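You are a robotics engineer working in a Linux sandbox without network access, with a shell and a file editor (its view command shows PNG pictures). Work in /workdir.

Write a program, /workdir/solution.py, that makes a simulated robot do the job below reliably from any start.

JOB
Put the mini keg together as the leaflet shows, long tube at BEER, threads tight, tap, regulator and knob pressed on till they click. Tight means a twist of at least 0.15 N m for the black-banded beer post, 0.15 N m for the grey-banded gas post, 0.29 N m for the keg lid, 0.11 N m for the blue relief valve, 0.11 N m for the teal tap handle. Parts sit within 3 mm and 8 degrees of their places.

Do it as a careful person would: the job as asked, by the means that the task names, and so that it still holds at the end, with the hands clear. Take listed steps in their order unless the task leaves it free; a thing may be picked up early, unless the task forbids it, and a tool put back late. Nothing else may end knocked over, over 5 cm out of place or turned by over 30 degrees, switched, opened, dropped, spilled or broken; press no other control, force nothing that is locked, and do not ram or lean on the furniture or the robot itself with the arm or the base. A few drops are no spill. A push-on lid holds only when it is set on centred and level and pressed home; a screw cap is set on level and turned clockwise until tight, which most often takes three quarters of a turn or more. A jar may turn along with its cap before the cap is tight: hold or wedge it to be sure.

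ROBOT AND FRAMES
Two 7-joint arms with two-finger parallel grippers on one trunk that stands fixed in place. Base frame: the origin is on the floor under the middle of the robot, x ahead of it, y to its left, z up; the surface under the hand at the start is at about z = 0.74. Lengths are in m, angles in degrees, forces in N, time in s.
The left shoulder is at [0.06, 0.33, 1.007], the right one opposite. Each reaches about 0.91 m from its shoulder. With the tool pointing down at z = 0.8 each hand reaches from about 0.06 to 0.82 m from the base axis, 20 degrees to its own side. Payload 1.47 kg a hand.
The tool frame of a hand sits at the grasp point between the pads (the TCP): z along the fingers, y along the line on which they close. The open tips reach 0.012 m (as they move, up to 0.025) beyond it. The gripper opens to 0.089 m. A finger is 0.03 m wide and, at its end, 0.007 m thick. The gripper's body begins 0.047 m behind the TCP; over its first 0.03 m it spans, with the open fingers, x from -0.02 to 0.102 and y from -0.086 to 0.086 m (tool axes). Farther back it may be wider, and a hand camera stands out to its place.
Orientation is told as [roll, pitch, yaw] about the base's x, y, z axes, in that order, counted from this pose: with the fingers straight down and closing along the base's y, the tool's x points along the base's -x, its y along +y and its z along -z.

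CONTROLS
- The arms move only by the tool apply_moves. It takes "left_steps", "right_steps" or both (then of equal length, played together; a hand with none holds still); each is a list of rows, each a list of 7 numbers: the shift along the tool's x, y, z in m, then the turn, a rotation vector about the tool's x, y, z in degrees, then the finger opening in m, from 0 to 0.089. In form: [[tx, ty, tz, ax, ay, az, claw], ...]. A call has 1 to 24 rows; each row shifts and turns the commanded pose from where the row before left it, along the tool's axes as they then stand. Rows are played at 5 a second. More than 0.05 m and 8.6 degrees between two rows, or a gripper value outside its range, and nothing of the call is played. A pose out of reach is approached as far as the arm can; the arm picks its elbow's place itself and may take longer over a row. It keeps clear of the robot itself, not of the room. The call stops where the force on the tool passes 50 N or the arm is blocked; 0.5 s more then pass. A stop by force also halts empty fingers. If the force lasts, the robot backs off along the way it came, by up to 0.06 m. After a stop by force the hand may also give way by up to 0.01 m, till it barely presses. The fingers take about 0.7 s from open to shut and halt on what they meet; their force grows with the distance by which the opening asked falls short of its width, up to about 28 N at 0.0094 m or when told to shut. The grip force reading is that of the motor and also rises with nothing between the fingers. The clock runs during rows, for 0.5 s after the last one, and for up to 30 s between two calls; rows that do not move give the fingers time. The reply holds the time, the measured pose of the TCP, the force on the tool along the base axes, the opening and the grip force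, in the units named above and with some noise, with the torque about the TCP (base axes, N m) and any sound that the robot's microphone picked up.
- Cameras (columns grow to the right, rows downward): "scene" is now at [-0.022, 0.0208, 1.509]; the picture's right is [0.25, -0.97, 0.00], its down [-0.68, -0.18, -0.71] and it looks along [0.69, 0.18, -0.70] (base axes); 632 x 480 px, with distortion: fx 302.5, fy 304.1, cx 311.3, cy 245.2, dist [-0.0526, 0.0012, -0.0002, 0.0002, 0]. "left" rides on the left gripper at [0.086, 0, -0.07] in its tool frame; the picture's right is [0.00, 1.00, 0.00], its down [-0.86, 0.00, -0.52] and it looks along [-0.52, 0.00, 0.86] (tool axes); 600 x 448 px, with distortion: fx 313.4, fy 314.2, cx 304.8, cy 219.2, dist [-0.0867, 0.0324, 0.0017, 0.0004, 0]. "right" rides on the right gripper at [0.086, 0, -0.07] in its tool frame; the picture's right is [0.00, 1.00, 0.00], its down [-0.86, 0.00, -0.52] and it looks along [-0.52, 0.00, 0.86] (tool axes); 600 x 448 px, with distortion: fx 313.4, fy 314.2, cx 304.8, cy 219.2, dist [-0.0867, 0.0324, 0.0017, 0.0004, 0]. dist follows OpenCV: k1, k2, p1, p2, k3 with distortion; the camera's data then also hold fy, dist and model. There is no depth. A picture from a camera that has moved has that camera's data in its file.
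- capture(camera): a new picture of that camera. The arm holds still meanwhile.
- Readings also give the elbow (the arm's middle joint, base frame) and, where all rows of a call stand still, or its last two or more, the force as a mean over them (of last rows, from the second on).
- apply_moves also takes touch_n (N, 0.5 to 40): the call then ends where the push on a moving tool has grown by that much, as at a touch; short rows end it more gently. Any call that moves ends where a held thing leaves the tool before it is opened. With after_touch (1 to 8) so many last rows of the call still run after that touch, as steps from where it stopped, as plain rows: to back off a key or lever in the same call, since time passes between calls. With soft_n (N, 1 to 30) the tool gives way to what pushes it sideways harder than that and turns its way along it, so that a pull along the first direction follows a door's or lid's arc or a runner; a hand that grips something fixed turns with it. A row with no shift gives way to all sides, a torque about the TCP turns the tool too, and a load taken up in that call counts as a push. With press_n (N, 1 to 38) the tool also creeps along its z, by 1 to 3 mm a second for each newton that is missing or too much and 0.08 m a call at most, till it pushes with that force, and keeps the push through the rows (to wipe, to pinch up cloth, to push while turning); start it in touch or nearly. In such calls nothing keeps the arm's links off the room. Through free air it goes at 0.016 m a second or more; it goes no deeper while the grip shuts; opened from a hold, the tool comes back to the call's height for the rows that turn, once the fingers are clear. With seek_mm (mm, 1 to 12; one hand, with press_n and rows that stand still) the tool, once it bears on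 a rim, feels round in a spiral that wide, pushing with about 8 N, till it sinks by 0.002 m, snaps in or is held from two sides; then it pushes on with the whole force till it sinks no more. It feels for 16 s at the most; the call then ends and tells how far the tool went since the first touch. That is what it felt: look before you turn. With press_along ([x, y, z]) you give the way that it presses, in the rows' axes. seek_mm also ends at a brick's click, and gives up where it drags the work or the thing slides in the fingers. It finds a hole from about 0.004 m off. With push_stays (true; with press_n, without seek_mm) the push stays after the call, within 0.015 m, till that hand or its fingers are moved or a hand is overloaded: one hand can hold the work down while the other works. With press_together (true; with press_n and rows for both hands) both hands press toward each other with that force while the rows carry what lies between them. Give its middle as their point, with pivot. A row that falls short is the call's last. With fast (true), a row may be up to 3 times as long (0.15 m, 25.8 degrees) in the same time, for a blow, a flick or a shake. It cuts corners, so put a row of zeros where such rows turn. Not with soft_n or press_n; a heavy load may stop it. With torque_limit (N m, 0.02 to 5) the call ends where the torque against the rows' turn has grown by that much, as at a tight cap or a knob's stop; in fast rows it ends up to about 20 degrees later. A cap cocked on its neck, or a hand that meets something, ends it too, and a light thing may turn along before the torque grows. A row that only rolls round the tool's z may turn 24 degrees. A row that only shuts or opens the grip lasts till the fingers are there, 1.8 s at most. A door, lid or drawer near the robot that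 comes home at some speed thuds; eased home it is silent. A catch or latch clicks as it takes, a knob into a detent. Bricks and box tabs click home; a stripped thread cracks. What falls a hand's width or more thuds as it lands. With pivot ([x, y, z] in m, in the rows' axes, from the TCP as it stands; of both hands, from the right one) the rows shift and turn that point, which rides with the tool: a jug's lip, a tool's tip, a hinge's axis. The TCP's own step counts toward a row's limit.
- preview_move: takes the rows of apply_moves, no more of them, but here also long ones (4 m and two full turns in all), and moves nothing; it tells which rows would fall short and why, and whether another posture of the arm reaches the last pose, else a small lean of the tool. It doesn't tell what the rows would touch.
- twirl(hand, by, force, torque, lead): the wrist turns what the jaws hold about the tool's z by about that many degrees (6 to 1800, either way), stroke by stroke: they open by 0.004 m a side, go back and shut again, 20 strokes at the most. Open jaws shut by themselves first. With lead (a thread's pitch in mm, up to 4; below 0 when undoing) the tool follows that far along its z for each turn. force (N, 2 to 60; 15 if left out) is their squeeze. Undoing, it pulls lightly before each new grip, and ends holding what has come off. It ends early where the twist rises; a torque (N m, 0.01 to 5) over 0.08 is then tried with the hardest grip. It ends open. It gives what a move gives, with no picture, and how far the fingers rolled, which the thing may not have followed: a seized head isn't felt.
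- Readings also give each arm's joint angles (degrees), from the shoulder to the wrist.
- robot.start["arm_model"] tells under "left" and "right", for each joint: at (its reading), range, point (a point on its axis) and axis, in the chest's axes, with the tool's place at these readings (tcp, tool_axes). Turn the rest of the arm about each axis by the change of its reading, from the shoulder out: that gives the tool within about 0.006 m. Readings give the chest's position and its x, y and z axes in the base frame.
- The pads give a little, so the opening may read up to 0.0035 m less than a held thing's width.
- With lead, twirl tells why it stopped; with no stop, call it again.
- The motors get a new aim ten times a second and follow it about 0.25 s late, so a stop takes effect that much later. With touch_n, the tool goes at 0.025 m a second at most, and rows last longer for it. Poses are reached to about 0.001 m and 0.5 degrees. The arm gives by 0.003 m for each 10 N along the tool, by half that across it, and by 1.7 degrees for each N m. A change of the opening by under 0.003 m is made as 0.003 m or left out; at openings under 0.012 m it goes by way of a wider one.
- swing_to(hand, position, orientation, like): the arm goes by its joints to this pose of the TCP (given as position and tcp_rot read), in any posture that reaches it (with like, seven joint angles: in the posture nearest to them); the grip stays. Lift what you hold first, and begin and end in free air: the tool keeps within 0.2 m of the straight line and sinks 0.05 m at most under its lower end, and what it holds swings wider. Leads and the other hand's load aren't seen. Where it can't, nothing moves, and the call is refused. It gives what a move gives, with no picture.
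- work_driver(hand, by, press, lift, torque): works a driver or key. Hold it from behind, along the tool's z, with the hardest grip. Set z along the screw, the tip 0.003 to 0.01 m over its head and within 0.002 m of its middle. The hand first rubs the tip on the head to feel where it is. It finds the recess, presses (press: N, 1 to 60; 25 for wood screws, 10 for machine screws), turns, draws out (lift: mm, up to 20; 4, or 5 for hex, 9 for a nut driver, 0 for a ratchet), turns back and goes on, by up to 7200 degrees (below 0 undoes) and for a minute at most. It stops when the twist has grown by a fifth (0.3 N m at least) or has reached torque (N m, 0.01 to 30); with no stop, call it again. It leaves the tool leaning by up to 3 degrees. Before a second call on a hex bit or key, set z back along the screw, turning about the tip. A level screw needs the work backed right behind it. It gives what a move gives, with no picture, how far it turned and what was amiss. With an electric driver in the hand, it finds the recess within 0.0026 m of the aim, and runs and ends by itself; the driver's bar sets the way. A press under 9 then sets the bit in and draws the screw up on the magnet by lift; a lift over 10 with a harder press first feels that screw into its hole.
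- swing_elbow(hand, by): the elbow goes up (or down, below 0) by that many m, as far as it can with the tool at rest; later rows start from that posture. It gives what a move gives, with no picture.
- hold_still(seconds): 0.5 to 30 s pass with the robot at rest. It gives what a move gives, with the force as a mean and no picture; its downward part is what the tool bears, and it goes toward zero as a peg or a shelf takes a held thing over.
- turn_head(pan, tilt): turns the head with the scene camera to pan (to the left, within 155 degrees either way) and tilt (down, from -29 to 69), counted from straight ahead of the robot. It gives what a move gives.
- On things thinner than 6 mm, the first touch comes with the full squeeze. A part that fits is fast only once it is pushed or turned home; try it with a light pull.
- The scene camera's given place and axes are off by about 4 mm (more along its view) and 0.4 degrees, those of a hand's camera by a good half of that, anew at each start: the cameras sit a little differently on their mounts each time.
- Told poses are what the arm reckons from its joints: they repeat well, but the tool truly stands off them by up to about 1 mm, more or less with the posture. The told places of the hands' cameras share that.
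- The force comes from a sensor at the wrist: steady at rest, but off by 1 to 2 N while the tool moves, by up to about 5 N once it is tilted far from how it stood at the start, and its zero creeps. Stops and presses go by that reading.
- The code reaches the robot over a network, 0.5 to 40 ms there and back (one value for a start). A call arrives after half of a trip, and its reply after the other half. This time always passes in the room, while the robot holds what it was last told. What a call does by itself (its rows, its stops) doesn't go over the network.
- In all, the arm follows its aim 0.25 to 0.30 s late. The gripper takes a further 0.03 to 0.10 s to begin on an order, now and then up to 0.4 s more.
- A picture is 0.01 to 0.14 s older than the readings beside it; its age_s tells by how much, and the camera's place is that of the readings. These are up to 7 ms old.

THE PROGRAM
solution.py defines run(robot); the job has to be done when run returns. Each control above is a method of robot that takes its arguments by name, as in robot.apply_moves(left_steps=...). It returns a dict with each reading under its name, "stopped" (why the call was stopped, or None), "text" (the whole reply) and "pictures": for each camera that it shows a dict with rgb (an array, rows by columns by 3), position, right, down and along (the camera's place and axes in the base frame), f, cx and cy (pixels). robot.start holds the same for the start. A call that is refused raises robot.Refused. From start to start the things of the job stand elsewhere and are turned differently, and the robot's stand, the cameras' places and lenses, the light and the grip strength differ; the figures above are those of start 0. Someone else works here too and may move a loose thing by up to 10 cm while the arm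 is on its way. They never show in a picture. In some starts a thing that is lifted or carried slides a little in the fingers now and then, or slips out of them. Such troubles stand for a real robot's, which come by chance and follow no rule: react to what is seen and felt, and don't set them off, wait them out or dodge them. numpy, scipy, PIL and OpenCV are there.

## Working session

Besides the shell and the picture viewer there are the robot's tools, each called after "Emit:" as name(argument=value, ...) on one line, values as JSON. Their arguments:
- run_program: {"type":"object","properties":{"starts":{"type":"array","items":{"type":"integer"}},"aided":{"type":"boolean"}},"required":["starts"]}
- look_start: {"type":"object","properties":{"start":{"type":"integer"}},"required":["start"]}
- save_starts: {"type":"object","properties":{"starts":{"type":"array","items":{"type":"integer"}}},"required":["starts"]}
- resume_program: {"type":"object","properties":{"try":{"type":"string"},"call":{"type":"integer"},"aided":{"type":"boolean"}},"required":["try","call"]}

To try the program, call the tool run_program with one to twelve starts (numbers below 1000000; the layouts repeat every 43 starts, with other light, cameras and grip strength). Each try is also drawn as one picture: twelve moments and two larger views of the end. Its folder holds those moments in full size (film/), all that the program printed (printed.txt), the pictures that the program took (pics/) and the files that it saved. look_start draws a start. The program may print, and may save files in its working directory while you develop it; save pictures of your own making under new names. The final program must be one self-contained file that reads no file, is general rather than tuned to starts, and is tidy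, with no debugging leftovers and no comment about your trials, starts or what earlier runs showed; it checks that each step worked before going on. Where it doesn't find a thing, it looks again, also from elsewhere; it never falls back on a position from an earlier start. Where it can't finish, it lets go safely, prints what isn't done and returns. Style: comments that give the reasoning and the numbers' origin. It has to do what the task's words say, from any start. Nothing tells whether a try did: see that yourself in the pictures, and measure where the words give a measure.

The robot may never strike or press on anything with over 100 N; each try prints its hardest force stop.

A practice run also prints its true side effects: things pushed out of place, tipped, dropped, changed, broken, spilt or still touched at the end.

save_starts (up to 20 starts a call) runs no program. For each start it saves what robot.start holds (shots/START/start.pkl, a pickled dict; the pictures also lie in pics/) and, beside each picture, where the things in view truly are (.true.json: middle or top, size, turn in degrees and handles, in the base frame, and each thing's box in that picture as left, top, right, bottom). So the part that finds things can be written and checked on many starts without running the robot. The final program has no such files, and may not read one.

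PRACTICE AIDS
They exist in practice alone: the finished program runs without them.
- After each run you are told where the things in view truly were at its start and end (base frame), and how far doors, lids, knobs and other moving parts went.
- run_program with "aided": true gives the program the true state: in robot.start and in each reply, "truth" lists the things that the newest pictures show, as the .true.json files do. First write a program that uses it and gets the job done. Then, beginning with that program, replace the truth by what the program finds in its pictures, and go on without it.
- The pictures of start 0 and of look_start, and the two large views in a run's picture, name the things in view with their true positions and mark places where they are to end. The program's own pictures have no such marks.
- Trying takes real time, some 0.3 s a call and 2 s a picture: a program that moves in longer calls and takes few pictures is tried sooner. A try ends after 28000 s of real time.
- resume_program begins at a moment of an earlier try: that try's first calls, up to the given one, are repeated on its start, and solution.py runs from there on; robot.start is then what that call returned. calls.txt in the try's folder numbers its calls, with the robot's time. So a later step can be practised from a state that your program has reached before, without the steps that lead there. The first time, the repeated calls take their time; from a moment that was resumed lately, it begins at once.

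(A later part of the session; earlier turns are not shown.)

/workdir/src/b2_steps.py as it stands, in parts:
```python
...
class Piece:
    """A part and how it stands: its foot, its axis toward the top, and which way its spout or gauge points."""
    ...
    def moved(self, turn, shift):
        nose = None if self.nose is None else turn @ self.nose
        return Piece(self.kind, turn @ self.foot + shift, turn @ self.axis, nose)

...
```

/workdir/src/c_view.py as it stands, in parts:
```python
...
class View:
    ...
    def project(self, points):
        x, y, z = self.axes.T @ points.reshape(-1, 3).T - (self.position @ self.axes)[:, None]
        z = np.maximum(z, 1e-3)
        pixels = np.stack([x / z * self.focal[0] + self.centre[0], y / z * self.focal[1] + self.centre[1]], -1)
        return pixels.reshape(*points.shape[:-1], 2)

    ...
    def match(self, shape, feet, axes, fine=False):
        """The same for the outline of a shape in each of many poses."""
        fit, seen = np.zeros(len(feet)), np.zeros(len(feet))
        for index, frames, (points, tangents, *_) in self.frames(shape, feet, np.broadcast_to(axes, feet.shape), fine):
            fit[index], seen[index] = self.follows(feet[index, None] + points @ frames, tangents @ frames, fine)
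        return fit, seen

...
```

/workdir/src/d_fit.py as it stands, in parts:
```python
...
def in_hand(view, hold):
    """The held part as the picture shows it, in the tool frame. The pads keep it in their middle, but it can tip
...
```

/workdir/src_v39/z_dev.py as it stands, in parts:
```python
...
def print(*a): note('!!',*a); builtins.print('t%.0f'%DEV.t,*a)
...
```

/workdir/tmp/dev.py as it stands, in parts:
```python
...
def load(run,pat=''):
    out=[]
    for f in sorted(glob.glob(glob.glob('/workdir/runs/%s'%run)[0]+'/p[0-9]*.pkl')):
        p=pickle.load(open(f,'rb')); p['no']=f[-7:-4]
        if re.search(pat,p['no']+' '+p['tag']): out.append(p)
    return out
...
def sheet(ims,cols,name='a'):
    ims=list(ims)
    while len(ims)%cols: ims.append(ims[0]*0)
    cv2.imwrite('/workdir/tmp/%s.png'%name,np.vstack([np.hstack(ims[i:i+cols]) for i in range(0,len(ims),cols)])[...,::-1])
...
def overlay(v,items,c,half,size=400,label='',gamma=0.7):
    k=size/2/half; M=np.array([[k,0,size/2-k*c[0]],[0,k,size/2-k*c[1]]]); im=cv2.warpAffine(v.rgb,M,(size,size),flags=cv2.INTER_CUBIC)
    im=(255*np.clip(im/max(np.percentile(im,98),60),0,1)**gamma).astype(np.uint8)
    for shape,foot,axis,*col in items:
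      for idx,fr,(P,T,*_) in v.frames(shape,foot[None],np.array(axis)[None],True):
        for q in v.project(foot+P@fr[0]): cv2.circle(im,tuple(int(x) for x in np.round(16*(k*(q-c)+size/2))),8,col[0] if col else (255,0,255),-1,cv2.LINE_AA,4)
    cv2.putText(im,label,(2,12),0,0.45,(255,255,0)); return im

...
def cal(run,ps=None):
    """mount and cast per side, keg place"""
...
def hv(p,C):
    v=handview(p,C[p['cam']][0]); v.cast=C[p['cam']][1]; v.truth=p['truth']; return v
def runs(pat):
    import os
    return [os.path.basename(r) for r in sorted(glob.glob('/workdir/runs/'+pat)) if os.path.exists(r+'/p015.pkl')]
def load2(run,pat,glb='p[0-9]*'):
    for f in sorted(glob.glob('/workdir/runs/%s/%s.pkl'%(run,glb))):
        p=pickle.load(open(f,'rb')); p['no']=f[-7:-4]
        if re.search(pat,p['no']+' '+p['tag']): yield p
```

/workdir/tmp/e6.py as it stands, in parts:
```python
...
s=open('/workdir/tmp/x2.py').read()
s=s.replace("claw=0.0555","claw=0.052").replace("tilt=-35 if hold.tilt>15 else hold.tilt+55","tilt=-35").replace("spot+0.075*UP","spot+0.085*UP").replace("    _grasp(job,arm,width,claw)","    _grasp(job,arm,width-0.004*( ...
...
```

```bash
cd /workdir; sed -n '139,246p' runs/041_start99/log.txt | cut -c1-170 | awk 'NR<32 || NR>70 || /SET|sight/'; sed -n '520,533p;576,588p' runs/041_start99/log.txt | cut -c1-200
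```

```text
stock [('short tube', [0.436, 0.367, 0.744], 85), ('poppet', [0.651, 0.198, 0.76], 0), ('poppet', [0.645, 0.245, 0.76], 0), ('beer post', [0.464, 0.252, 0.74], 0), ('gas 
== plan short tube left cost 3.7 tilt 50 width 14 pick [   0.4269    0.3272    0.7702 -102.4344  -35.    ] place [ 0.5561  0.0908  0.941  15.     50.    ]
#119 t230.1 r swing_elbow n0 by=0.3 0.4686 -0.0708 1.0232 h0.2 t21.9 F-0.3,-0.1,0.3  g0.0/20 q3=28 q7=40 
#120 t233.4 r fly n13 fast=1.0 0.3387 -0.5803 1.0997 h-29.8 t0.1 F-0.2,0.0,-0.1  g0.0/20 q3=-25 q7=-3 
#121 t237.2 l fly n16 fast=1.0 0.4257 0.3263 0.8094 h-102.2 t-34.9 F1.5,-0.6,2.3  g28.1/0 q3=-2 q7=-44 
#122   pic 039 approach short tube
      confirm lying [-0.1  0.7  0.7] heading -100 lean 85 -1.0 85
#123 t239.9 l descend n10 touch_=5.0 0.4279 0.3279 0.7702 h-100.6 t-34.9 F1.5,-0.4,2.7  g28.1/0 q3=-3 q7=-38 
#124 t240.8 l grasp n1  0.4279 0.3279 0.7702 h-100.6 t-34.9 F1.5,-0.6,2.8  g13.2/24 q3=-3 q7=-38 
#125 t241.8 l rise n2  0.4278 0.3279 0.8048 h-100.7 t-34.8 F1.4,-0.5,2.4  g13.2/25 q3=-2 q7=-43 
#126 t247.2 l fly n24  0.5358 0.0848 0.9962 h15.2 t50.1 F2.6,3.0,3.3  g13.2/25 q3=45 q7=100 
#127 t248.5 l fly n4  0.5348 0.0853 0.9671 h15.1 t50.0 F2.5,2.9,2.8  g13.2/25 q3=46 q7=107 
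#128   pic 040 sight short tube
      sight: in hand moved [ 3.6 -0.   4. ] lean -8.4 0.1 keg moved [ 0.3 -0.6] site [0.2 0.4] true-believed [-3.1 -0.  -0.4] tilt 2
#129 t249.5 l swing_elbow n0 by=0.3 0.5348 0.0854 0.9672 h15.1 t50.0 F2.4,2.9,3.0  g13.2/25 q3=46 q7=107 
#130 t251.7 l fly n8  0.5364 0.0850 0.9693 h15.0 t41.8 F2.3,2.3,3.1  g13.2/24 q3=43 q7=92 
#131   pic 041 sight short tube
      sight: in hand moved [1.2 0.1 1.1] lean -2.3 -0.3 keg moved [0.1 0. ] site [0.1 0.4] true-believed [-4.1 -0.3 -1.2] tilt 9
#132 t253.2 l set_on n4  0.5582 0.0906 0.9641 h14.9 t39.8 F1.8,2.2,2.6  g13.2/25 q3=42 q7=89 
#133 t254.3 l set_on n3  0.5583 0.0903 0.9618 h14.8 t39.3 F2.2,2.3,2.8  g13.2/25 q3=42 q7=89 
#134 t255.8 l lower n7 touch_=2.5 0.5584 0.0907 0.9588 h14.9 t39.3 F2.3,2.2,3.3  g13.2/24 q3=42 q7=89 row 4: 
#135 t256.9 l set_on n3  0.5598 0.0914 0.9620 h15.0 t39.5 F2.0,1.9,2.5  g13.2/25 q3=41 q7=89 
#136 t258.6 l lower n7 touch_=2.5 0.5593 0.0915 0.9584 h14.9 t39.5 F1.9,2.2,3.5  g13.2/25 q3=41 q7=90 row 6: 
#137 t259.7 l set_on n3  0.5580 0.0928 0.9617 h14.9 t39.5 F1.5,2.0,2.4  g13.2/25 q3=41 q7=89 
#138 t261.1 l lower n7 touch_=2.5 0.5582 0.0924 0.9588 h14.9 t39.5 F1.9,2.1,3.0  g13.2/25 q3=41 q7=90 row 4: 
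#139 t262.3 l set_on n3  0.5571 0.0920 0.9613 h15.4 t39.7 F2.0,2.1,2.5  g13.2/25 q3=41 q7=90 
#140 t263.7 l lower n7 touch_=2.5 0.5574 0.0919 0.9588 h15.4 t39.7 F2.3,2.2,2.6  g13.2/25 q3=41 q7=90 row 5: 
#141 t264.9 l set_on n3  0.5563 0.0921 0.9616 h14.8 t39.1 F2.0,2.3,2.1  g13.2/24 q3=41 q7=88 
#142 t266.2 l lower n7 touch_=2.5 0.5564 0.0915 0.9590 h14.8 t39.1 F1.7,2.0,2.7  g13.2/25 q3=41 q7=89 row 4: 
#143 t267.3 l set_on n3  0.5577 0.0898 0.9614 h15.3 t39.5 F2.4,1.6,2.5  g13.2/24 q3=41 q7=90 
#144 t269.0 l lower n7 touch_=2.5 0.5578 0.0900 0.9588 h15.3 t39.5 F1.9,2.0,3.0  g13.2/25 q3=41 q7=90 row 6: 
      SET False aim err [-2.  -2.6] foot z 0.9116
#176   pic 043 sight short tube
      sight: in hand moved [0.2 0.1 0.2] lean -0.4 -0.7 keg moved [-0.6 -1.1] site [0.1 0.5] true-believed [-4.3 -0.8 -1. ] tilt 12
#181 t319.7 l lower n7 touch_=2.5 0.5587 0.0910 0.9586 h15.0 t39.1 F1.8,2.0,3.0  g13.2/25 q3=40 q7=89 row 6: 
#182 t320.8 l set_on n3  0.5586 0.0926 0.9620 h15.0 t39.1 F2.1,2.5,2.6  g13.2/25 q3=40 q7=88 
#183 t322.4 l lower n7 touch_=2.5 0.5588 0.0923 0.9587 h15.0 t39.1 F2.2,2.0,3.2  g13.2/25 q3=40 q7=89 row 5: 
#184 t323.6 l set_on n3  0.5575 0.0928 0.9622 h15.0 t38.9 F1.9,2.0,3.0  g13.2/25 q3=40 q7=88 
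#185 t325.2 l lower n7 touch_=2.5 0.5569 0.0926 0.9588 h14.9 t38.9 F1.6,2.0,3.3  g13.2/25 q3=40 q7=89 row 6: 
#186 t326.3 l set_on n3  0.5560 0.0914 0.9623 h14.9 t39.1 F1.9,2.2,2.3  g13.2/25 q3=40 q7=88 
#187 t327.9 l lower n7 touch_=2.5 0.5557 0.0913 0.9580 h14.9 t39.0 F1.3,2.3,3.0  g13.2/25 q3=40 q7=89 row 5: 
#188 t329.0 l set_on n3  0.5576 0.0898 0.9623 h15.4 t39.1 F1.6,2.3,2.7  g13.2/25 q3=40 q7=89 
#189 t330.8 l lower n7 touch_=2.5 0.5576 0.0899 0.9588 h15.4 t39.1 F1.6,2.3,3.2  g13.2/25 q3=40 q7=90 row 6: 
#190 t331.9 l set_on n3  0.5588 0.0898 0.9623 h14.9 t38.9 F1.6,2.1,2.5  g13.2/25 q3=40 q7=88 
#191 t333.5 l lower n7 touch_=2.5 0.5591 0.0897 0.9588 h14.9 t39.0 F1.7,2.2,3.4  g13.2/25 q3=40 q7=89 row 5: 
#192 t334.6 l set_on n3  0.5599 0.0910 0.9619 h14.9 t39.1 F1.2,2.1,2.8  g13.2/24 q3=40 q7=88 
#193 t336.4 l lower n7 touch_=2.5 0.5602 0.0909 0.9584 h14.9 t39.1 F1.8,2.4,3.0  g13.2/25 q3=40 q7=89 row 6: 
#194 t337.5 l set_on n3  0.5600 0.0930 0.9627 h14.9 t39.1 F1.6,1.9,2.1  g13.2/25 q3=40 q7=88 
#195 t339.1 l lower n7 touch_=2.5 0.5601 0.0928 0.9586 h14.9 t39.1 F2.1,2.4,3.3  g13.2/25 q3=40 q7=89 row 5: 
#196 t340.2 l set_on n3  0.5590 0.0933 0.9620 h14.9 t38.9 F1.8,2.3,2.6  g13.2/25 q3=40 q7=88 
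#197 t341.6 l lower n7 touch_=2.5 0.5590 0.0932 0.9587 h14.9 t38.9 F1.8,2.2,3.3  g13.2/25 q3=39 q7=88 row 4: 
#198 t342.8 l set_on n3  0.5579 0.0943 0.9623 h14.9 t39.1 F1.6,1.9,2.9  g13.2/25 q3=40 q7=88 
#199 t344.3 l lower n7 touch_=2.5 0.5584 0.0941 0.9587 h14.9 t39.1 F1.5,2.1,3.2  g13.2/25 q3=39 q7=88 row 5: 
#200 t345.4 l set_on n3  0.5558 0.0932 0.9622 h14.9 t39.1 F1.7,2.1,2.5  g13.2/25 q3=40 q7=88 
#201 t347.0 l lower n7 touch_=2.5 0.5559 0.0930 0.9577 h14.9 t39.0 F1.8,2.5,2.6  g13.2/25 q3=39 q7=89 row 5: 
#202 t348.2 l set_on n3  0.5557 0.0930 0.9623 h14.9 t39.1 F1.6,2.0,2.4  g13.2/24 q3=39 q7=88 
#203 t349.8 l lower n7 touch_=2.5 0.5553 0.0931 0.9572 h14.9 t38.9 F1.4,1.9,2.5  g13.2/25 q3=39 q7=89 row 6: 
#204 t351.0 l set_on n3  0.5559 0.0907 0.9625 h14.9 t39.0 F1.9,2.3,2.7  g13.2/25 q3=40 q7=88 
#205 t352.7 l lower n7 touch_=2.5 0.5556 0.0910 0.9569 h14.9 t39.0 F1.3,2.1,2.6  g13.2/25 q3=39 q7=89 row 6: 
#206 t353.9 l set_on n3  0.5555 0.0896 0.9627 h14.9 t39.0 F1.7,2.1,2.6  g13.2/25 q3=39 q7=88 
#207 t355.8 l lower n7 touch_=2.5 0.5552 0.0893 0.9540 h15.2 t38.9 F0.6,2.0,3.3  g13.2/25 q3=39 q7=90 
#208 t356.8 l set_on n2 touch_=8.0 0.5552 0.0900 0.9461 h15.3 t39.0 F0.2,2.6,4.7  g13.2/25 q3=39 q7=92 
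      SET True aim err [ 2.8 -0.3] foot z 0.8990
#209 t357.7 l release n1  0.5551 0.0900 0.9457 h15.3 t39.0 F1.6,1.9,2.5  g23.5/0 q3=39 q7=92 
#210 t358.7 l rise n2  0.5546 0.0895 0.9845 h15.3 t38.9 F1.9,2.2,2.5  g23.5/0 q3=39 q7=84 
#211 t360.4 l fly n6 fast=1.0 0.5224 0.0281 1.0358 h0.3 t20.1 F0.6,1.4,1.1  g0.0/20 q3=39 q7=46 
#212   pic 044 view_keg short tube
      keg [0.5845 0.0292 4.7299] err [0.5 0.2] yaw -85.0
      TRUE [-8.9 -2.9 20. ] tilt 19 yaw 172.0
!! NOT HOME short tube [-8.9 -2.9 20. ] 19
      CHECK short tube None 0
!! NOT SEEN short tube
#430 t764.1 l fly n9 fast=1.0 0.5219 0.0293 1.0346 h0.4 t20.0 F-0.1,0.7,0.9  g0.0/18 q3=89 q7=22 
#431   pic 115 view_keg beer post
      keg [0.584  0.0291 4.6399] err [-0.   1.1] yaw -86.0
      TRUE [-0.5 -0.3  0. ] tilt 0 yaw 130.0
      CHECK beer post [0. 0. 2.] 0
== plan gasket left cost 2.9 tilt 0 width 10 pick [  0.4884  -0.1204   0.7675 240.       0.    ] place [  0.5961   0.05     0.9425 330.       0.    ]
#432 t766.9 l swing_elbow n0 by=0.3 0.5224 0.0292 1.0346 h0.4 t20.0 F0.2,1.4,0.9  g0.0/19 q3=94 q7=31 
#433 t770.2 l fly n14 fast=1.0 0.4885 -0.1212 0.8026 h-120.0 t0.1 F-0.5,-0.6,0.5  g22.8/0 q3=144 q7=-91 
#434   pic 116 approach gasket
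      confirm err [0.8 0.1 0. ] nose None moved 1.0
#435 t772.9 l descend n10 touch_=5.0 0.4897 -0.1192 0.7680 h-120.0 t0.1 F-0.4,-0.7,0.4  g22.8/0 q3=146 q7=-92 
#436 t773.9 l grasp n1  0.4898 -0.1205 0.7700 h-120.0 t0.1 F-0.5,-0.3,3.0  g0.0/20 q3=146 q7=-92 
!! gasket: the fingers shut to 0 mm
#437 t774.8 l let_go n1  0.4901 -0.1207 0.7701 h-120.0 t0.0 F-0.2,-1.2,2.9  g12.0/0 q3=146 q7=-92 
#477   pic 133 sweep gasket
stock [('gasket', [0.466, -0.112, 0.74], 0), ('lid', [0.756, 0.008, 0.74], 0), ('valve', [0.693, -0.122, 0.74], 0), ('tap', [0.777, -0.075, 0.74], 0), ('regulator', [0.638, -0.166, 0.74], 0), ('handle
#478 t846.7 l fly n8 fast=1.0 0.5231 0.0287 1.0353 h0.0 t20.0 F0.0,0.5,1.1  g0.0/21 q3=102 q7=37 
#479   pic 134 view_keg gasket
      keg [0.5842 0.029  4.5199] err [0.2 1. ] yaw -86.0
== plan gasket left cost 11.7 tilt 0 width 0 pick [ 0.4661 -0.1123  0.766   0.      0.    ] place [0.5104 0.2307 0.766  0.     0.    ]
#480 t851.6 l fly n9 fast=1.0 0.4665 -0.1125 0.8443 h0.0 t-0.1 F-0.4,-0.6,0.3  g67.9/0 q3=132 q7=26 
#481   pic 135 approach gasket
      confirm err [0.9 0.4 0. ] nose None moved 2.0
#482 t855.9 l descend n18 touch_=5.0 0.4699 -0.1117 0.7655 h0.0 t-0.0 F-0.4,-0.6,0.8  g67.9/0 q3=137 q7=23 
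#483 t857.5 l grasp n1  0.4697 -0.1115 0.7654 h0.2 t0.1 F-0.6,-0.6,0.1  g0.0/19 q3=136 q7=24 
!! gasket: the fingers shut to 0 mm
#484 t858.4 l let_go n1  0.4697 -0.1115 0.7654 h0.2 t0.1 F-0.6,-0.7,0.0  g12.0/0 q3=136 q7=24 
```

```bash
cd /workdir; cat > tmp/t96.py <<'EOF'
exec(open('/workdir/tmp/dev.py').read())
import types
run=runs(sys.argv[1])[0]; C=cal(run,list(load2(run,'','p0[01]*'))); ims=[]
for no in sys.argv[2].split(','):
    p=next(load2(run,'','p'+no)); v=hv(p,C); held=Piece(*p['held']); h=types.SimpleNamespace(piece=held,lowest=p['lowest'])
    q=in_hand(v,h); a=held.moved(v.hand[1],v.hand[0]); b=q.moved(v.hand[1],v.hand[0])
    c=v.project(a.middle)
    ims+=[overlay(v,[],c,70,420,no),overlay(v,[(a.shape,a.foot,a.axis,(0,255,0)),(b.shape,b.foot,b.axis)],c,70,420,no)]
    print(no,p['read'][p['cam']+'_joint angles'])
sheet(ims,2)
EOF
python3 tmp/t96.py 041_start99 040,041; grep -o '^#[0-9]* t[0-9.]* l [a-z_]*\|q3=[-0-9]*' runs/041_start99/log.txt | paste -sd' ' | grep -o '#[0-9]* t[0-9.]* l [a-z_]* q3=[-0-9]*' | awk '{split($1,a,"#"); if (a[2]>385 && a[2]<436) printf "%s:%s:%s ", $1,$4,$5}'; python3 - <<'EOF'
import pickle
for n in (115,116,135):
    p=pickle.load(open('/workdir/runs/041_start99/p%03d.pkl'%n,'rb')); print(n,p['read']['left_joint angles'],p['read']['left_elbow'],[ (t['centre'],t['foot_top_z']) for t in p['truth'] if t['name']=='lid gasket'])
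EOF
```

```text
040 [-8.6, -1.3, 45.8, 130.5, -71.1, 39.0, 106.8]
041 [-7.6, -1.0, 42.9, 128.0, -55.9, 37.5, 91.8]
#386:set_on:q3=142 #387:release:q3=142 #388:rise:q3=141 #389:fly:q3=122 #391:fly:q3=75 #393:descend:q3=60 #394:grasp:q3=60 #395:rise:q3=72 #396:fly:q3=127 #398:set_on:q3=125 #399:lower:q3=127 #400:press:q3=126 #401:press:q3=126 #402:catch_thread:q3=126 #403:stroke:q3=154 #404:pull:q3=154 #405:pull:q3=154 #406:release:q3=154 #407:rise:q3=152 #408:fly:q3=110 #410:descend:q3=110 #411:grasp:q3=110 #412:grasp:q3=110 #413:stroke:q3=154 #414:screw:q3=154 #415:screw:q3=109 #416:grasp:q3=109 #417:stroke:q3=154 #418:screw:q3=154 #419:screw:q3=109 #420:grasp:q3=109 #421:stroke:q3=132 #422:tighten:q3=132 #423:grasp:q3=132 #424:tighten:q3=132 #425:tighten:q3=132 #426:tighten:q3=132 #427:tighten:q3=132 #428:release:q3=132 #429:rise:q3=131 #430:fly:q3=89 #432:swing_elbow:q3=94 #433:fly:q3=144 #435:descend:q3=146 115 [-62.8, -25.0, 88.9, 108.7, 18.4, 54.7, 21.9] [0.0501, 0.1961, 1.273] [([0.468, -0.107, 0.743], [0.74, 0.746])]
116 [-106.8, -45.9, 144.5, 87.0, 30.0, 56.7, -90.7] [0.159, 0.109, 1.18] [([0.468, -0.107, 0.743], [0.74, 0.746])]
135 [-95.6, -43.1, 131.6, 91.4, 35.5, 61.9, 26.3] [0.1209, 0.1091, 1.197] [([0.468, -0.112, 0.743], [0.74, 0.746])]
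```

View /workdir/tmp/a.png

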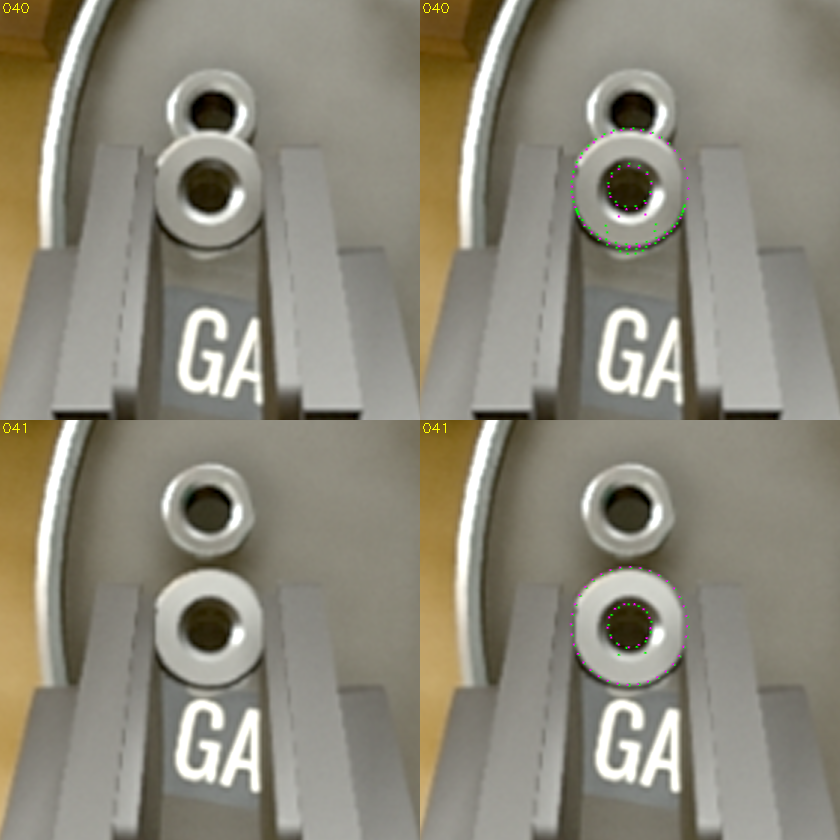

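```bash
cd /workdir; cat > tmp/t97.py <<'EOF'
import re,glob,pickle,numpy as np,os
NAMES={'long dip tube':'long tube','short dip tube':'short tube','poppet':'poppet','grey-banded gas post':'gas post','black-banded beer post':'beer post','lid gasket':'gasket','keg lid':'lid','blue relief valve':'valve','black beer tap':'tap','grey gas regulator':'regulator','teal tap handle':'handle','yellow pressure knob':'knob'}
n=0;tot=0
for r in sorted(glob.glob('/workdir/runs/0[2-9]*')):
    if not os.path.exists(r+'/log.txt'): continue
    L=open(r+'/log.txt').read().split('\n'); tot+=1; out=[]
    for i,l in enumerate(L):
        m=re.match(r'!! .*the (.*) slipped out',l)
        if not m: continue
        kind=m.group(1); prev=[x for x in L[:i] if x.startswith('#') and ' pic ' not in x][-1].split()
        pics=[x.split()[2] for x in L[i:] if ' pic ' in x][:9]; T=None
        for no in pics:
            f=r+'/p%s.pkl'%no
            if not os.path.exists(f): continue
            p=pickle.load(open(f,'rb')); k=p['keg']
            ts=[t for t in p['truth'] or [] if NAMES.get(t['name'])==kind and (kind!='poppet' or t['tilt']>20)]
            if ts: T=ts[0]
        if T: d=np.array(T['centre'])-[k[0],k[1],0]; out.append('%s(%s) %.2f,%.2f,%.2f/%d'%(kind,prev[3],*d,T['tilt']))
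        else: out.append('%s(%s) ?'%(kind,prev[3]))
    if out: n+=1; print(r[14:],'; '.join(out))
print(n,tot)
EOF
python3 tmp/t97.py
```

```text
024_start11 gas post(fly) -0.00,0.09,0.92/0; gas post(fly) -0.01,0.10,0.92/0; gas post(fly) -0.01,0.11,0.92/0; gas post(fly) -0.01,0.13,0.92/0; gas post(fly) -0.02,0.15,0.92/0; gas post(fly) -0.02,0.16,0.92/0
024_start2 beer post(rise) -0.00,-0.07,0.92/0
024_start26 lid(fly) 0.09,-0.26,0.75/0
024_start6 regulator(rise) 0.09,-0.35,0.75/93
024_start9 lid(fly) -0.08,-0.18,0.75/0
026_start19 lid(fly) -0.05,-0.18,0.75/0
027_start19 short tube(rise) 0.18,0.13,0.74/85
027_start5 lid(fly) -0.07,-0.25,0.75/12
029_start3 gasket(fly) -0.12,0.35,0.74/0
029_start6 handle(fly) 0.16,-0.27,0.75/87
030_start12 poppet(rise) ?; lid(fly) -0.17,-0.09,0.75/0
032_start8 gasket(rise) ?
033_start15 lid(fly) -0.14,-0.34,0.75/0; knob(fly) 0.22,-0.11,0.75/90
033_start17 lid(rise) 0.17,-0.09,0.75/0
033_start4 valve(fly) -0.07,-0.15,0.75/180; valve(fly) -0.03,-0.03,0.91/180
034_start22 beer post(pull) -0.00,-0.07,0.92/0
034_start24 tap(rise) 0.14,-0.27,0.77/98
035_start19 long tube(fly) 0.11,0.25,0.77/89
036_start44 gasket(fly) -0.03,-0.00,0.91/20
037_start47 poppet(rise) ?
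038_start51 gasket(fly) -0.05,0.13,0.74/180
038_start54 long tube(fly) 0.09,0.33,0.82/3; lid(fly) -0.09,0.26,0.75/0; regulator(rise) -0.02,-0.20,0.77/0
038_start55 gasket(rise) -0.00,0.04,0.93/28
038_start57 gas post(fly) 0.02,0.05,0.92/0
038_start58 gasket(rise) -0.01,-0.02,0.91/23
038_start59 long tube(set_on) 0.00,-0.07,0.84/0; knob(fly) 0.28,0.05,0.75/0
039_start63 long tube(set_on) 0.00,-0.07,0.84/0; beer post(fly) -0.15,0.15,0.75/90; tap(rise) 0.07,-0.20,0.75/99
039_start65 tap(rise) 0.06,-0.24,0.75/99; regulator(fly) 0.06,-0.31,0.75/93; regulator(fly) 0.01,-0.14,0.75/93; regulator(fly) -0.19,-0.15,0.76/74
040_start70 gas post(fly) 0.13,0.44,0.75/90
041_start100 valve(fly) -0.15,0.15,0.75/180; valve(fly) -0.14,0.19,0.75/180
041_start101 gasket(fly) -0.05,-0.01,0.90/180
041_start102 gasket(lower) -0.01,0.01,0.91/24
041_start99 short tube(fly) 0.09,0.07,0.74/85; tap(fly) -0.39,-0.11,0.06/98
33 128
```

```bash
cd /workdir; awk '/DROP valve/{f=1} /OK valve/{exit} f' runs/041_start100/log.txt | grep -v 'sweep\|fast=1\|swing_elbow\|view_keg\|  keg \|CHECK\|^stock\|let_go' | cut -c1-175 | head -75
```

```text
!! DROP valve [ 0.42 -0.07  0.99]
!! valve: dropped
#603 t1078.5 l rise n3  0.4171 -0.0676 1.0318 h-90.0 t0.1 F0.0,0.1,-0.5  g37.6/0 q3=9 q7=-41 
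!! LYING valve [0.389, -0.036, 0.75] 180 MISSED
== plan valve left cost 2.5 tilt -10 width 21 pick [  0.3885  -0.0357   0.7747 240.     -10.    ] place [  0.5352   0.026    0.9567 352.5    -10.    ]
#626   pic 175 approach valve
      confirm err [ 0.   0.3 21. ] nose None moved 1.0
== plan valve left cost 10.0 tilt 150 width 21 pick [  0.3806  -0.0442   0.7711 225.     -30.    ] place [   0.3945    0.1744    0.7724 -135.       58.    ]
#628   pic 176 approach valve
      confirm lying [-3.5 -3.5  0.5] heading 0 lean 0 81.0 180
== plan valve left cost 2.0 tilt -5 width 21 pick [  0.3856  -0.0394   0.7737 240.      -5.    ] place [  0.535    0.026    0.9557 352.5     -5.    ]
#630   pic 177 approach valve
      confirm err [ 0.1  0.4 21. ] nose None moved 5.0
== plan valve left cost 10.0 tilt 150 width 21 pick [  0.3807  -0.0441   0.7711 225.     -30.    ] place [   0.3945    0.1744    0.7724 -135.       58.    ]
#632   pic 178 approach valve
      confirm lying [-3.7 -3.4  0.5] heading 0 lean 0 81.0 180
== plan valve left cost 2.0 tilt -5 width 21 pick [  0.3854  -0.0393   0.7737 240.      -5.    ] place [  0.535    0.026    0.9557 352.5     -5.    ]
#634   pic 179 approach valve
      confirm err [ 0.1  0.4 21. ] nose None moved 5.0
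== plan valve left cost 10.0 tilt 150 width 21 pick [  0.3807  -0.0441   0.7711 225.     -30.    ] place [   0.3945    0.1744    0.7724 -135.       58.    ]
#636   pic 180 approach valve
      confirm lying [0.5 0.8 0.5] heading -180 lean 180 81.0 180
#637 t1134.3 l descend n10 touch_=5.0 0.3816 -0.0437 0.7713 h-135.1 t-30.0 F-0.2,0.7,-0.3  g34.8/0 q3=-4 q7=-48 
#638 t1135.5 l grasp n1  0.3816 -0.0438 0.7714 h-135.1 t-30.0 F-0.2,0.6,0.0  g20.8/28 q3=-4 q7=-48 
#639 t1136.6 l rise n2  0.3811 -0.0433 0.8062 h-135.1 t-30.0 F0.2,0.2,-0.4  g20.8/28 q3=-3 q7=-51 
#640 t1142.0 l fly n24  0.3937 0.1751 0.8021 h-134.8 t57.9 F0.7,0.5,-0.3  g20.8/28 q3=-30 q7=-165 
#641 t1144.0 l lower n7 touch_=6.0 0.3941 0.1750 0.7786 h-134.8 t57.9 F0.8,0.6,-0.2  g20.8/28 q3=-29 q7=-167 
#642 t1146.4 l lower n10 touch_=2.5 0.3937 0.1741 0.7663 h-134.8 t57.9 F0.8,0.4,0.4  g20.8/28 q3=-28 q7=-168 row 9: 
#643 t1147.3 l release n1  0.3936 0.1741 0.7663 h-134.8 t57.9 F0.8,0.7,0.1  g30.4/0 q3=-28 q7=-168 
#644 t1148.3 l rise n2  0.3936 0.1742 0.8014 h-134.7 t57.9 F0.9,0.3,-0.1  g30.4/0 q3=-29 q7=-164 
== plan valve left cost 8.5 tilt 62 width 21 pick [   0.3675    0.1477    0.7709 -134.8     -30.    ] place [  0.4506   0.238    0.7665 240.      62.    ]
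#646   pic 181 approach valve
      confirm lying [-0.7  1.6  0.8] heading -128 lean 92 136.0 90
#647 t1154.8 l descend n10 touch_=5.0 0.3707 0.1507 0.7710 h-128.2 t-29.9 F0.1,0.5,-0.2  g34.4/0 q3=-9 q7=-42 
#648 t1156.0 l grasp n1  0.3707 0.1507 0.7710 h-128.2 t-29.9 F0.3,0.4,0.4  g21.2/28 q3=-9 q7=-42 
#649 t1156.9 l rise n2  0.3703 0.1509 0.8060 h-128.2 t-29.9 F0.0,0.7,-0.3  g21.2/28 q3=-8 q7=-48 
#650 t1159.7 l fly n16  0.4413 0.2273 0.8059 h-120.7 t50.8 F0.8,0.9,0.2  g0.0/23 q3=-25 q7=-158 row 11: the held thing left the tool
!! valve: the valve slipped out
#652 t1161.8 l rise n3  0.4410 0.2275 0.8457 h-120.7 t50.7 F0.6,1.0,0.3  g12.0/0 q3=-25 q7=-154 
!! LYING valve [0.386, 0.178, 0.75] 180 MISSED
== plan valve left cost 2.4 tilt -5 width 21 pick [  0.3864   0.1785   0.7737 352.5     -5.    ] place [  0.5347   0.026    0.9557 352.5     -5.    ]
#676   pic 191 approach valve
      confirm err [ 0.2 -0.5 21. ] nose None moved 1.0
== plan valve left cost 10.2 tilt -120 width 21 pick [ 0.3822  0.1624  0.7675 75.     60.    ] place [  0.4719   0.3117   0.776   45.     -28.    ]
#678   pic 192 approach valve
      confirm lying [ 0.2 -0.8  0.5] heading -180 lean 180 46.0 180
#679 t1206.3 l descend n9 touch_=5.0 0.3818 0.1623 0.7679 h74.9 t59.9 F0.0,0.2,-0.3  g34.8/0 q3=126 q7=131 
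#680 t1207.2 l grasp n1  0.3817 0.1623 0.7679 h74.9 t59.9 F0.0,0.5,-0.2  g20.8/28 q3=126 q7=131 
#681 t1208.2 l rise n2  0.3821 0.1625 0.8026 h74.9 t59.9 F-0.4,0.4,-0.6  g20.8/27 q3=122 q7=130 
#682 t1212.0 l fly n16  0.4721 0.3115 0.8065 h45.0 t-28.1 F0.2,0.7,-0.4  g20.8/28 q3=60 q7=52 
#683 t1214.0 l lower n7 touch_=6.0 0.4721 0.3115 0.7821 h45.0 t-28.1 F0.9,0.9,-0.3  g20.8/28 q3=56 q7=52 
#684 t1216.3 l lower n10 touch_=2.5 0.4719 0.3116 0.7693 h45.0 t-28.1 F0.6,1.1,0.0  g20.8/28 q3=55 q7=52 row 9: 
#685 t1217.2 l release n1  0.4719 0.3116 0.7693 h45.0 t-28.1 F0.2,1.6,-0.1  g30.4/0 q3=55 q7=52 
#686 t1218.2 l rise n2  0.4718 0.3110 0.8045 h45.1 t-28.0 F0.6,0.9,-0.3  g30.4/0 q3=58 q7=51 
== plan valve left cost 8.3 tilt 57 width 21 pick [   0.4473    0.2871    0.7708 -135.0004  -35.    ] place [  0.4482   0.2392   0.7677 247.5     57.    ]
#688   pic 193 approach valve
      confirm lying [ 1.   1.2 -0.2] heading -134 lean 92 -45.0 90
#689 t1225.8 l descend n10 touch_=5.0 0.4470 0.2912 0.7702 h-134.2 t-34.8 F0.2,0.6,-0.3  g34.4/0 q3=80 q7=-43 
#690 t1226.7 l grasp n1  0.4470 0.2913 0.7701 h-134.2 t-34.8 F0.1,0.6,-0.2  g20.8/28 q3=80 q7=-43 
#691 t1227.7 l rise n2  0.4467 0.2914 0.8058 h-134.2 t-34.8 F0.4,1.1,-0.6  g20.8/28 q3=92 q7=-48 
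#692 t1230.7 l fly n16  0.4484 0.2386 0.8052 h-112.6 t56.8 F0.8,0.6,-0.5  g0.0/23 q3=78 q7=-92 row 14: the held thing left the tool
!! valve: the valve slipped out
#694 t1232.8 l rise n3  0.4484 0.2387 0.8458 h-112.6 t56.7 F0.5,1.0,-0.4  g12.0/0 q3=82 q7=-90 
!! LYING valve [0.399, 0.218, 0.75] 180 MISSED
== plan valve left cost 2.4 tilt -10 width 21 pick [  0.3986   0.2192   0.7747 352.5    -10.    ] place [  0.5349   0.0261   0.9567 352.5    -10.    ]
#716   pic 203 approach valve
      confirm err [ 0.3  0.3 21. ] nose None moved 1.0
== plan valve left cost 9.7 tilt 150 width 21 pick [  0.3978   0.2064   0.7711 262.5    -30.    ] place [   0.3945    0.1744    0.7724 -135.       58.    ]
#718   pic 204 approach valve
      confirm lying [-0.6 -4.4  0.5] heading 0 lean 0 -68.0 180
== plan valve left cost 2.1 tilt -5 width 21 pick [  0.3983   0.2136   0.7737 352.5     -5.    ] place [  0.5347   0.0262   0.9557 352.5     -5.    ]
#720   pic 205 approach valve
      confirm err [ 0.   0.3 21. ] nose None moved 4.0
== plan valve left cost 9.7 tilt 150 width 21 pick [  0.3975   0.2064   0.7711 262.5    -30.    ] place [   0.3945    0.1744    0.7724 -135.       58.    ]
#722   pic 206 approach valve
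```

```bash
cd /workdir; awk '/DROP knob/{f=1} f' runs/041_start97/log.txt | grep -v 'sweep\|fast=1\|swing_elbow\|view_keg\|  keg \|CHECK\|let_go\| rise \|release' | cut -c1-175 | head -75
```

```text
!! DROP knob [ 0.47 -0.25  1.06]
!! knob: dropped
!! LYING knob [0.515, -0.228, 0.747] 180 MISSED
stock [('knob', [0.513, -0.231, 0.74], 0)] keg [0.6499 0.1011 0.1024] leaflet [0.8583 0.1089 8.    ]
== plan knob left cost 4.0 tilt 20 width 28 pick [  0.5131  -0.2294   0.7714 277.5     20.    ] place [  0.6485   0.1694   1.0114 345.      20.    ]
#818   pic 205 approach knob
      confirm err [-0.   0.8 15. ] nose None moved 3.0
== plan knob left cost 7.9 tilt -120 width 28 pick [  0.5134  -0.2153   0.7674 277.5     60.    ] place [  0.4943   0.235    0.775   45.     -30.    ]
#820   pic 206 approach knob
      confirm lying [-0.   1.2  0.5] heading -180 lean 180 149.0 180
#821 t1404.1 l descend n9 touch_=5.0 0.5142 -0.2145 0.7673 h-82.4 t59.8 F0.7,-0.4,-0.3  g41.6/0 q3=57 q7=-62 
#822 t1405.6 l grasp n1  0.5142 -0.2146 0.7674 h-82.3 t59.9 F0.6,-0.3,-0.1  g28.0/28 q3=57 q7=-62 
#824 t1409.8 l sort_joints n13  0.5129 -0.2138 1.1696 h-82.3 t59.8 F0.5,-0.3,-0.7  g28.0/28 q3=76 q7=-39 
#825 t1412.8 l swing_to n0 positi=[0.34 0.58 1.17],orient=[   0.    0. -150.],like=[-42. -10.   0.  90.   0. 100.   0.] 0.3401 0.5799 1.1703 h29.9 t0.0 F0.0,-0.5,-0.1  g28.0/2
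#826 t1417.9 l fly n23  0.4958 0.2342 0.8061 h45.1 t-29.9 F0.5,-0.6,0.1  g28.0/28 q3=18 q7=38 
#827 t1419.9 l lower n7 touch_=6.0 0.4958 0.2346 0.7823 h45.0 t-30.2 F0.3,-0.6,0.2  g28.0/28 q3=17 q7=38 
#828 t1422.2 l lower n10 touch_=2.5 0.4957 0.2348 0.7691 h45.2 t-30.2 F0.5,-0.4,0.3  g28.0/28 q3=17 q7=37 row 9: 
== plan knob left cost 8.2 tilt 60 width 28 pick [   0.468     0.2069    0.7713 -134.8     -30.    ] place [  0.4803  -0.1618   0.7669 270.      60.    ]
#832   pic 207 approach knob
!! knob: it is no longer where it was
!! LYING knob [0.473, 0.21, 0.747] 180 MISSED
stock [('knob', [0.469, 0.209, 0.74], 0)] keg [0.6497 0.1012 0.2224] leaflet [0.8583 0.1089 8.    ]
== plan knob left cost 2.2 tilt 0 width 28 pick [0.4687 0.2093 0.7678 7.5    0.    ] place [  0.6494   0.1692   1.0078 345.       0.    ]
#857   pic 217 approach knob
      confirm err [-0.2  0.7 15. ] nose None moved 4.0
== plan knob left cost 7.9 tilt 150 width 28 pick [  0.4728   0.2023   0.771  270.     -30.    ] place [  0.4803  -0.1556   0.7714 -90.      60.    ]
#859   pic 218 approach knob
!! knob: it is no longer where it was
!! LYING knob [0.473, 0.21, 0.747] 180 MISSED
stock [('knob', [0.469, 0.208, 0.74], 0)] keg [0.6499 0.1013 0.1024] leaflet [0.8583 0.1089 8.    ]
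== plan knob left cost 2.2 tilt 0 width 28 pick [0.4686 0.2079 0.7678 7.5    0.    ] place [  0.6498   0.1693   1.0078 345.       0.    ]
#883   pic 228 approach knob
      confirm err [-0.1  0.3 15. ] nose None moved 5.0
== plan knob left cost 29.3 tilt 0 width 0 pick [ 0.4729  0.2103  0.766  90.      0.    ] place [  0.4803  -0.0991   0.766  270.       0.    ]
#885   pic 229 approach knob
      confirm lying [-0.5  0.6  0.5] heading -180 lean 180 -78.0 180
#886 t1509.6 l descend n11 touch_=5.0 0.4729 0.2103 0.7653 h90.0 t-0.1 F-0.1,-0.4,-0.2  g38.4/0 q3=23 q7=116 
#887 t1510.5 l grasp n1  0.4729 0.2103 0.7653 h90.0 t-0.1 F-0.1,-0.4,-0.1  g27.6/28 q3=23 q7=116 
#889 t1517.0 l fly n24  0.4792 -0.0458 0.9353 h-58.7 t-0.1 F0.0,-0.7,0.0  g27.6/28 q3=44 q7=-4 
#890 t1519.8 l fly n11  0.4799 -0.0987 0.7948 h-90.0 t-0.1 F0.0,-0.3,-0.2  g27.6/28 q3=41 q7=-24 
#891 t1521.8 l lower n7 touch_=6.0 0.4804 -0.0988 0.7712 h-90.0 t-0.1 F0.2,0.0,-0.2  g27.6/28 q3=40 q7=-23 
#892 t1523.5 l lower n10 touch_=2.5 0.4806 -0.0995 0.7653 h-90.0 t-0.1 F0.1,-0.5,0.2  g27.6/28 q3=39 q7=-23 row 6: 
!! LYING knob [0.481, -0.1, 0.747] 180 MISSED
stock [('knob', [0.479, -0.099, 0.74], 0)] keg [0.6499 0.1013 0.1024] leaflet [0.8583 0.1089 8.    ]
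== plan knob left cost 2.0 tilt 0 width 28 pick [  0.4793  -0.0994   0.7678 345.       0.    ] place [  0.6498   0.1693   1.0078 345.       0.    ]
#915   pic 238 approach knob
      confirm err [ 0.3  0.9 15. ] nose None moved 2.0
== plan knob left cost 7.9 tilt 150 width 28 pick [  0.489   -0.0959   0.771   22.5    -30.    ] place [  0.4803  -0.1556   0.7714 -90.      60.    ]
#917   pic 239 approach knob
      confirm lying [0.3 1.  0.5] heading -180 lean 180 102.0 180
#918 t1562.2 l descend n9 touch_=5.0 0.4917 -0.0973 0.7783 h22.4 t-29.3 F0.2,-0.4,0.1  g42.4/0 q3=41 q7=65  the left forearm leant on something, up to 19 N
#919 t1563.8 l grasp n1  0.4917 -0.0982 0.7788 h22.3 t-29.6 F0.3,-0.3,0.0  g0.0/21 q3=41 q7=65 row 1: the held thing left the tool the left forearm leant on something, up to 1
!! knob: the fingers shut to 0 mm
!! LYING knob [0.473, -0.106, 0.747] 180 MISSED
stock [('knob', [0.472, -0.107, 0.74], 0)] keg [0.6499 0.1011 0.3424] leaflet [0.8583 0.1089 8.    ]
== plan knob left cost 2.1 tilt 0 width 28 pick [  0.472   -0.1067   0.7678 345.       0.    ] place [  0.6495   0.1691   1.0078 345.       0.    ]
#945   pic 249 approach knob
      confirm err [ 0.2  0.  15. ] nose None moved 1.0
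== plan knob left cost 29.4 tilt 0 width 0 pick [  0.4732  -0.106    0.766  -90.       0.    ] place [ 0.4803  0.2209  0.766  90.      0.    ]
#947   pic 250 approach knob
      confirm lying [ 0.1 -0.2  0.5] heading -180 lean 180 98.0 180
#948 t1607.1 l descend n12 touch_=5.0 0.4729 -0.1065 0.7656 h-90.1 t-0.1 F-0.2,-0.2,-0.2  g37.6/0 q3=50 q7=-16 
#949 t1608.0 l grasp n1  0.4729 -0.1065 0.7657 h-90.1 t-0.1 F-0.1,-0.2,0.0  g27.6/28 q3=50 q7=-16 
#951 t1614.5 l fly n24  0.4790 0.1639 0.9352 h58.9 t-0.1 F-0.1,0.1,-0.3  g27.6/28 q3=46 q7=80 
#952 t1617.3 l fly n11  0.4803 0.2203 0.7968 h90.0 t0.0 F0.0,-0.3,-0.2  g27.6/28 q3=43 q7=117 
#953 t1619.2 l lower n7 touch_=6.0 0.4807 0.2201 0.7724 h90.0 t0.0 F-0.1,-0.1,-0.2  g27.6/28 q3=39 q7=121 
#954 t1620.9 l lower n10 touch_=2.5 0.4808 0.2197 0.7658 h90.0 t0.0 F-0.3,-0.2,-0.1  g27.6/28 q3=38 q7=122 row 6: 
!! LYING knob [0.481, 0.22, 0.747] 180 MISSED
stock [('knob', [0.477, 0.218, 0.74], 0)] keg [0.6499 0.1011 0.3424] leaflet [0.8583 0.1089 8.    ]
== plan knob left cost 2.1 tilt 0 width 28 pick [0.4773 0.2179 0.7678 7.5    0.    ] place [  0.6495   0.1691   1.0078 345.       0.    ]
#978   pic 259 approach knob
      confirm err [-0.  0. 15.] nose None moved 4.0
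== plan knob left cost 29.3 tilt 0 width 0 pick [ 0.481  0.22   0.766 90.     0.   ] place [  0.4803  -0.0991   0.766  270.       0.    ]
#980   pic 260 approach knob
      confirm lying [-0.   0.   0.5] heading -180 lean 180 -82.0 180
```

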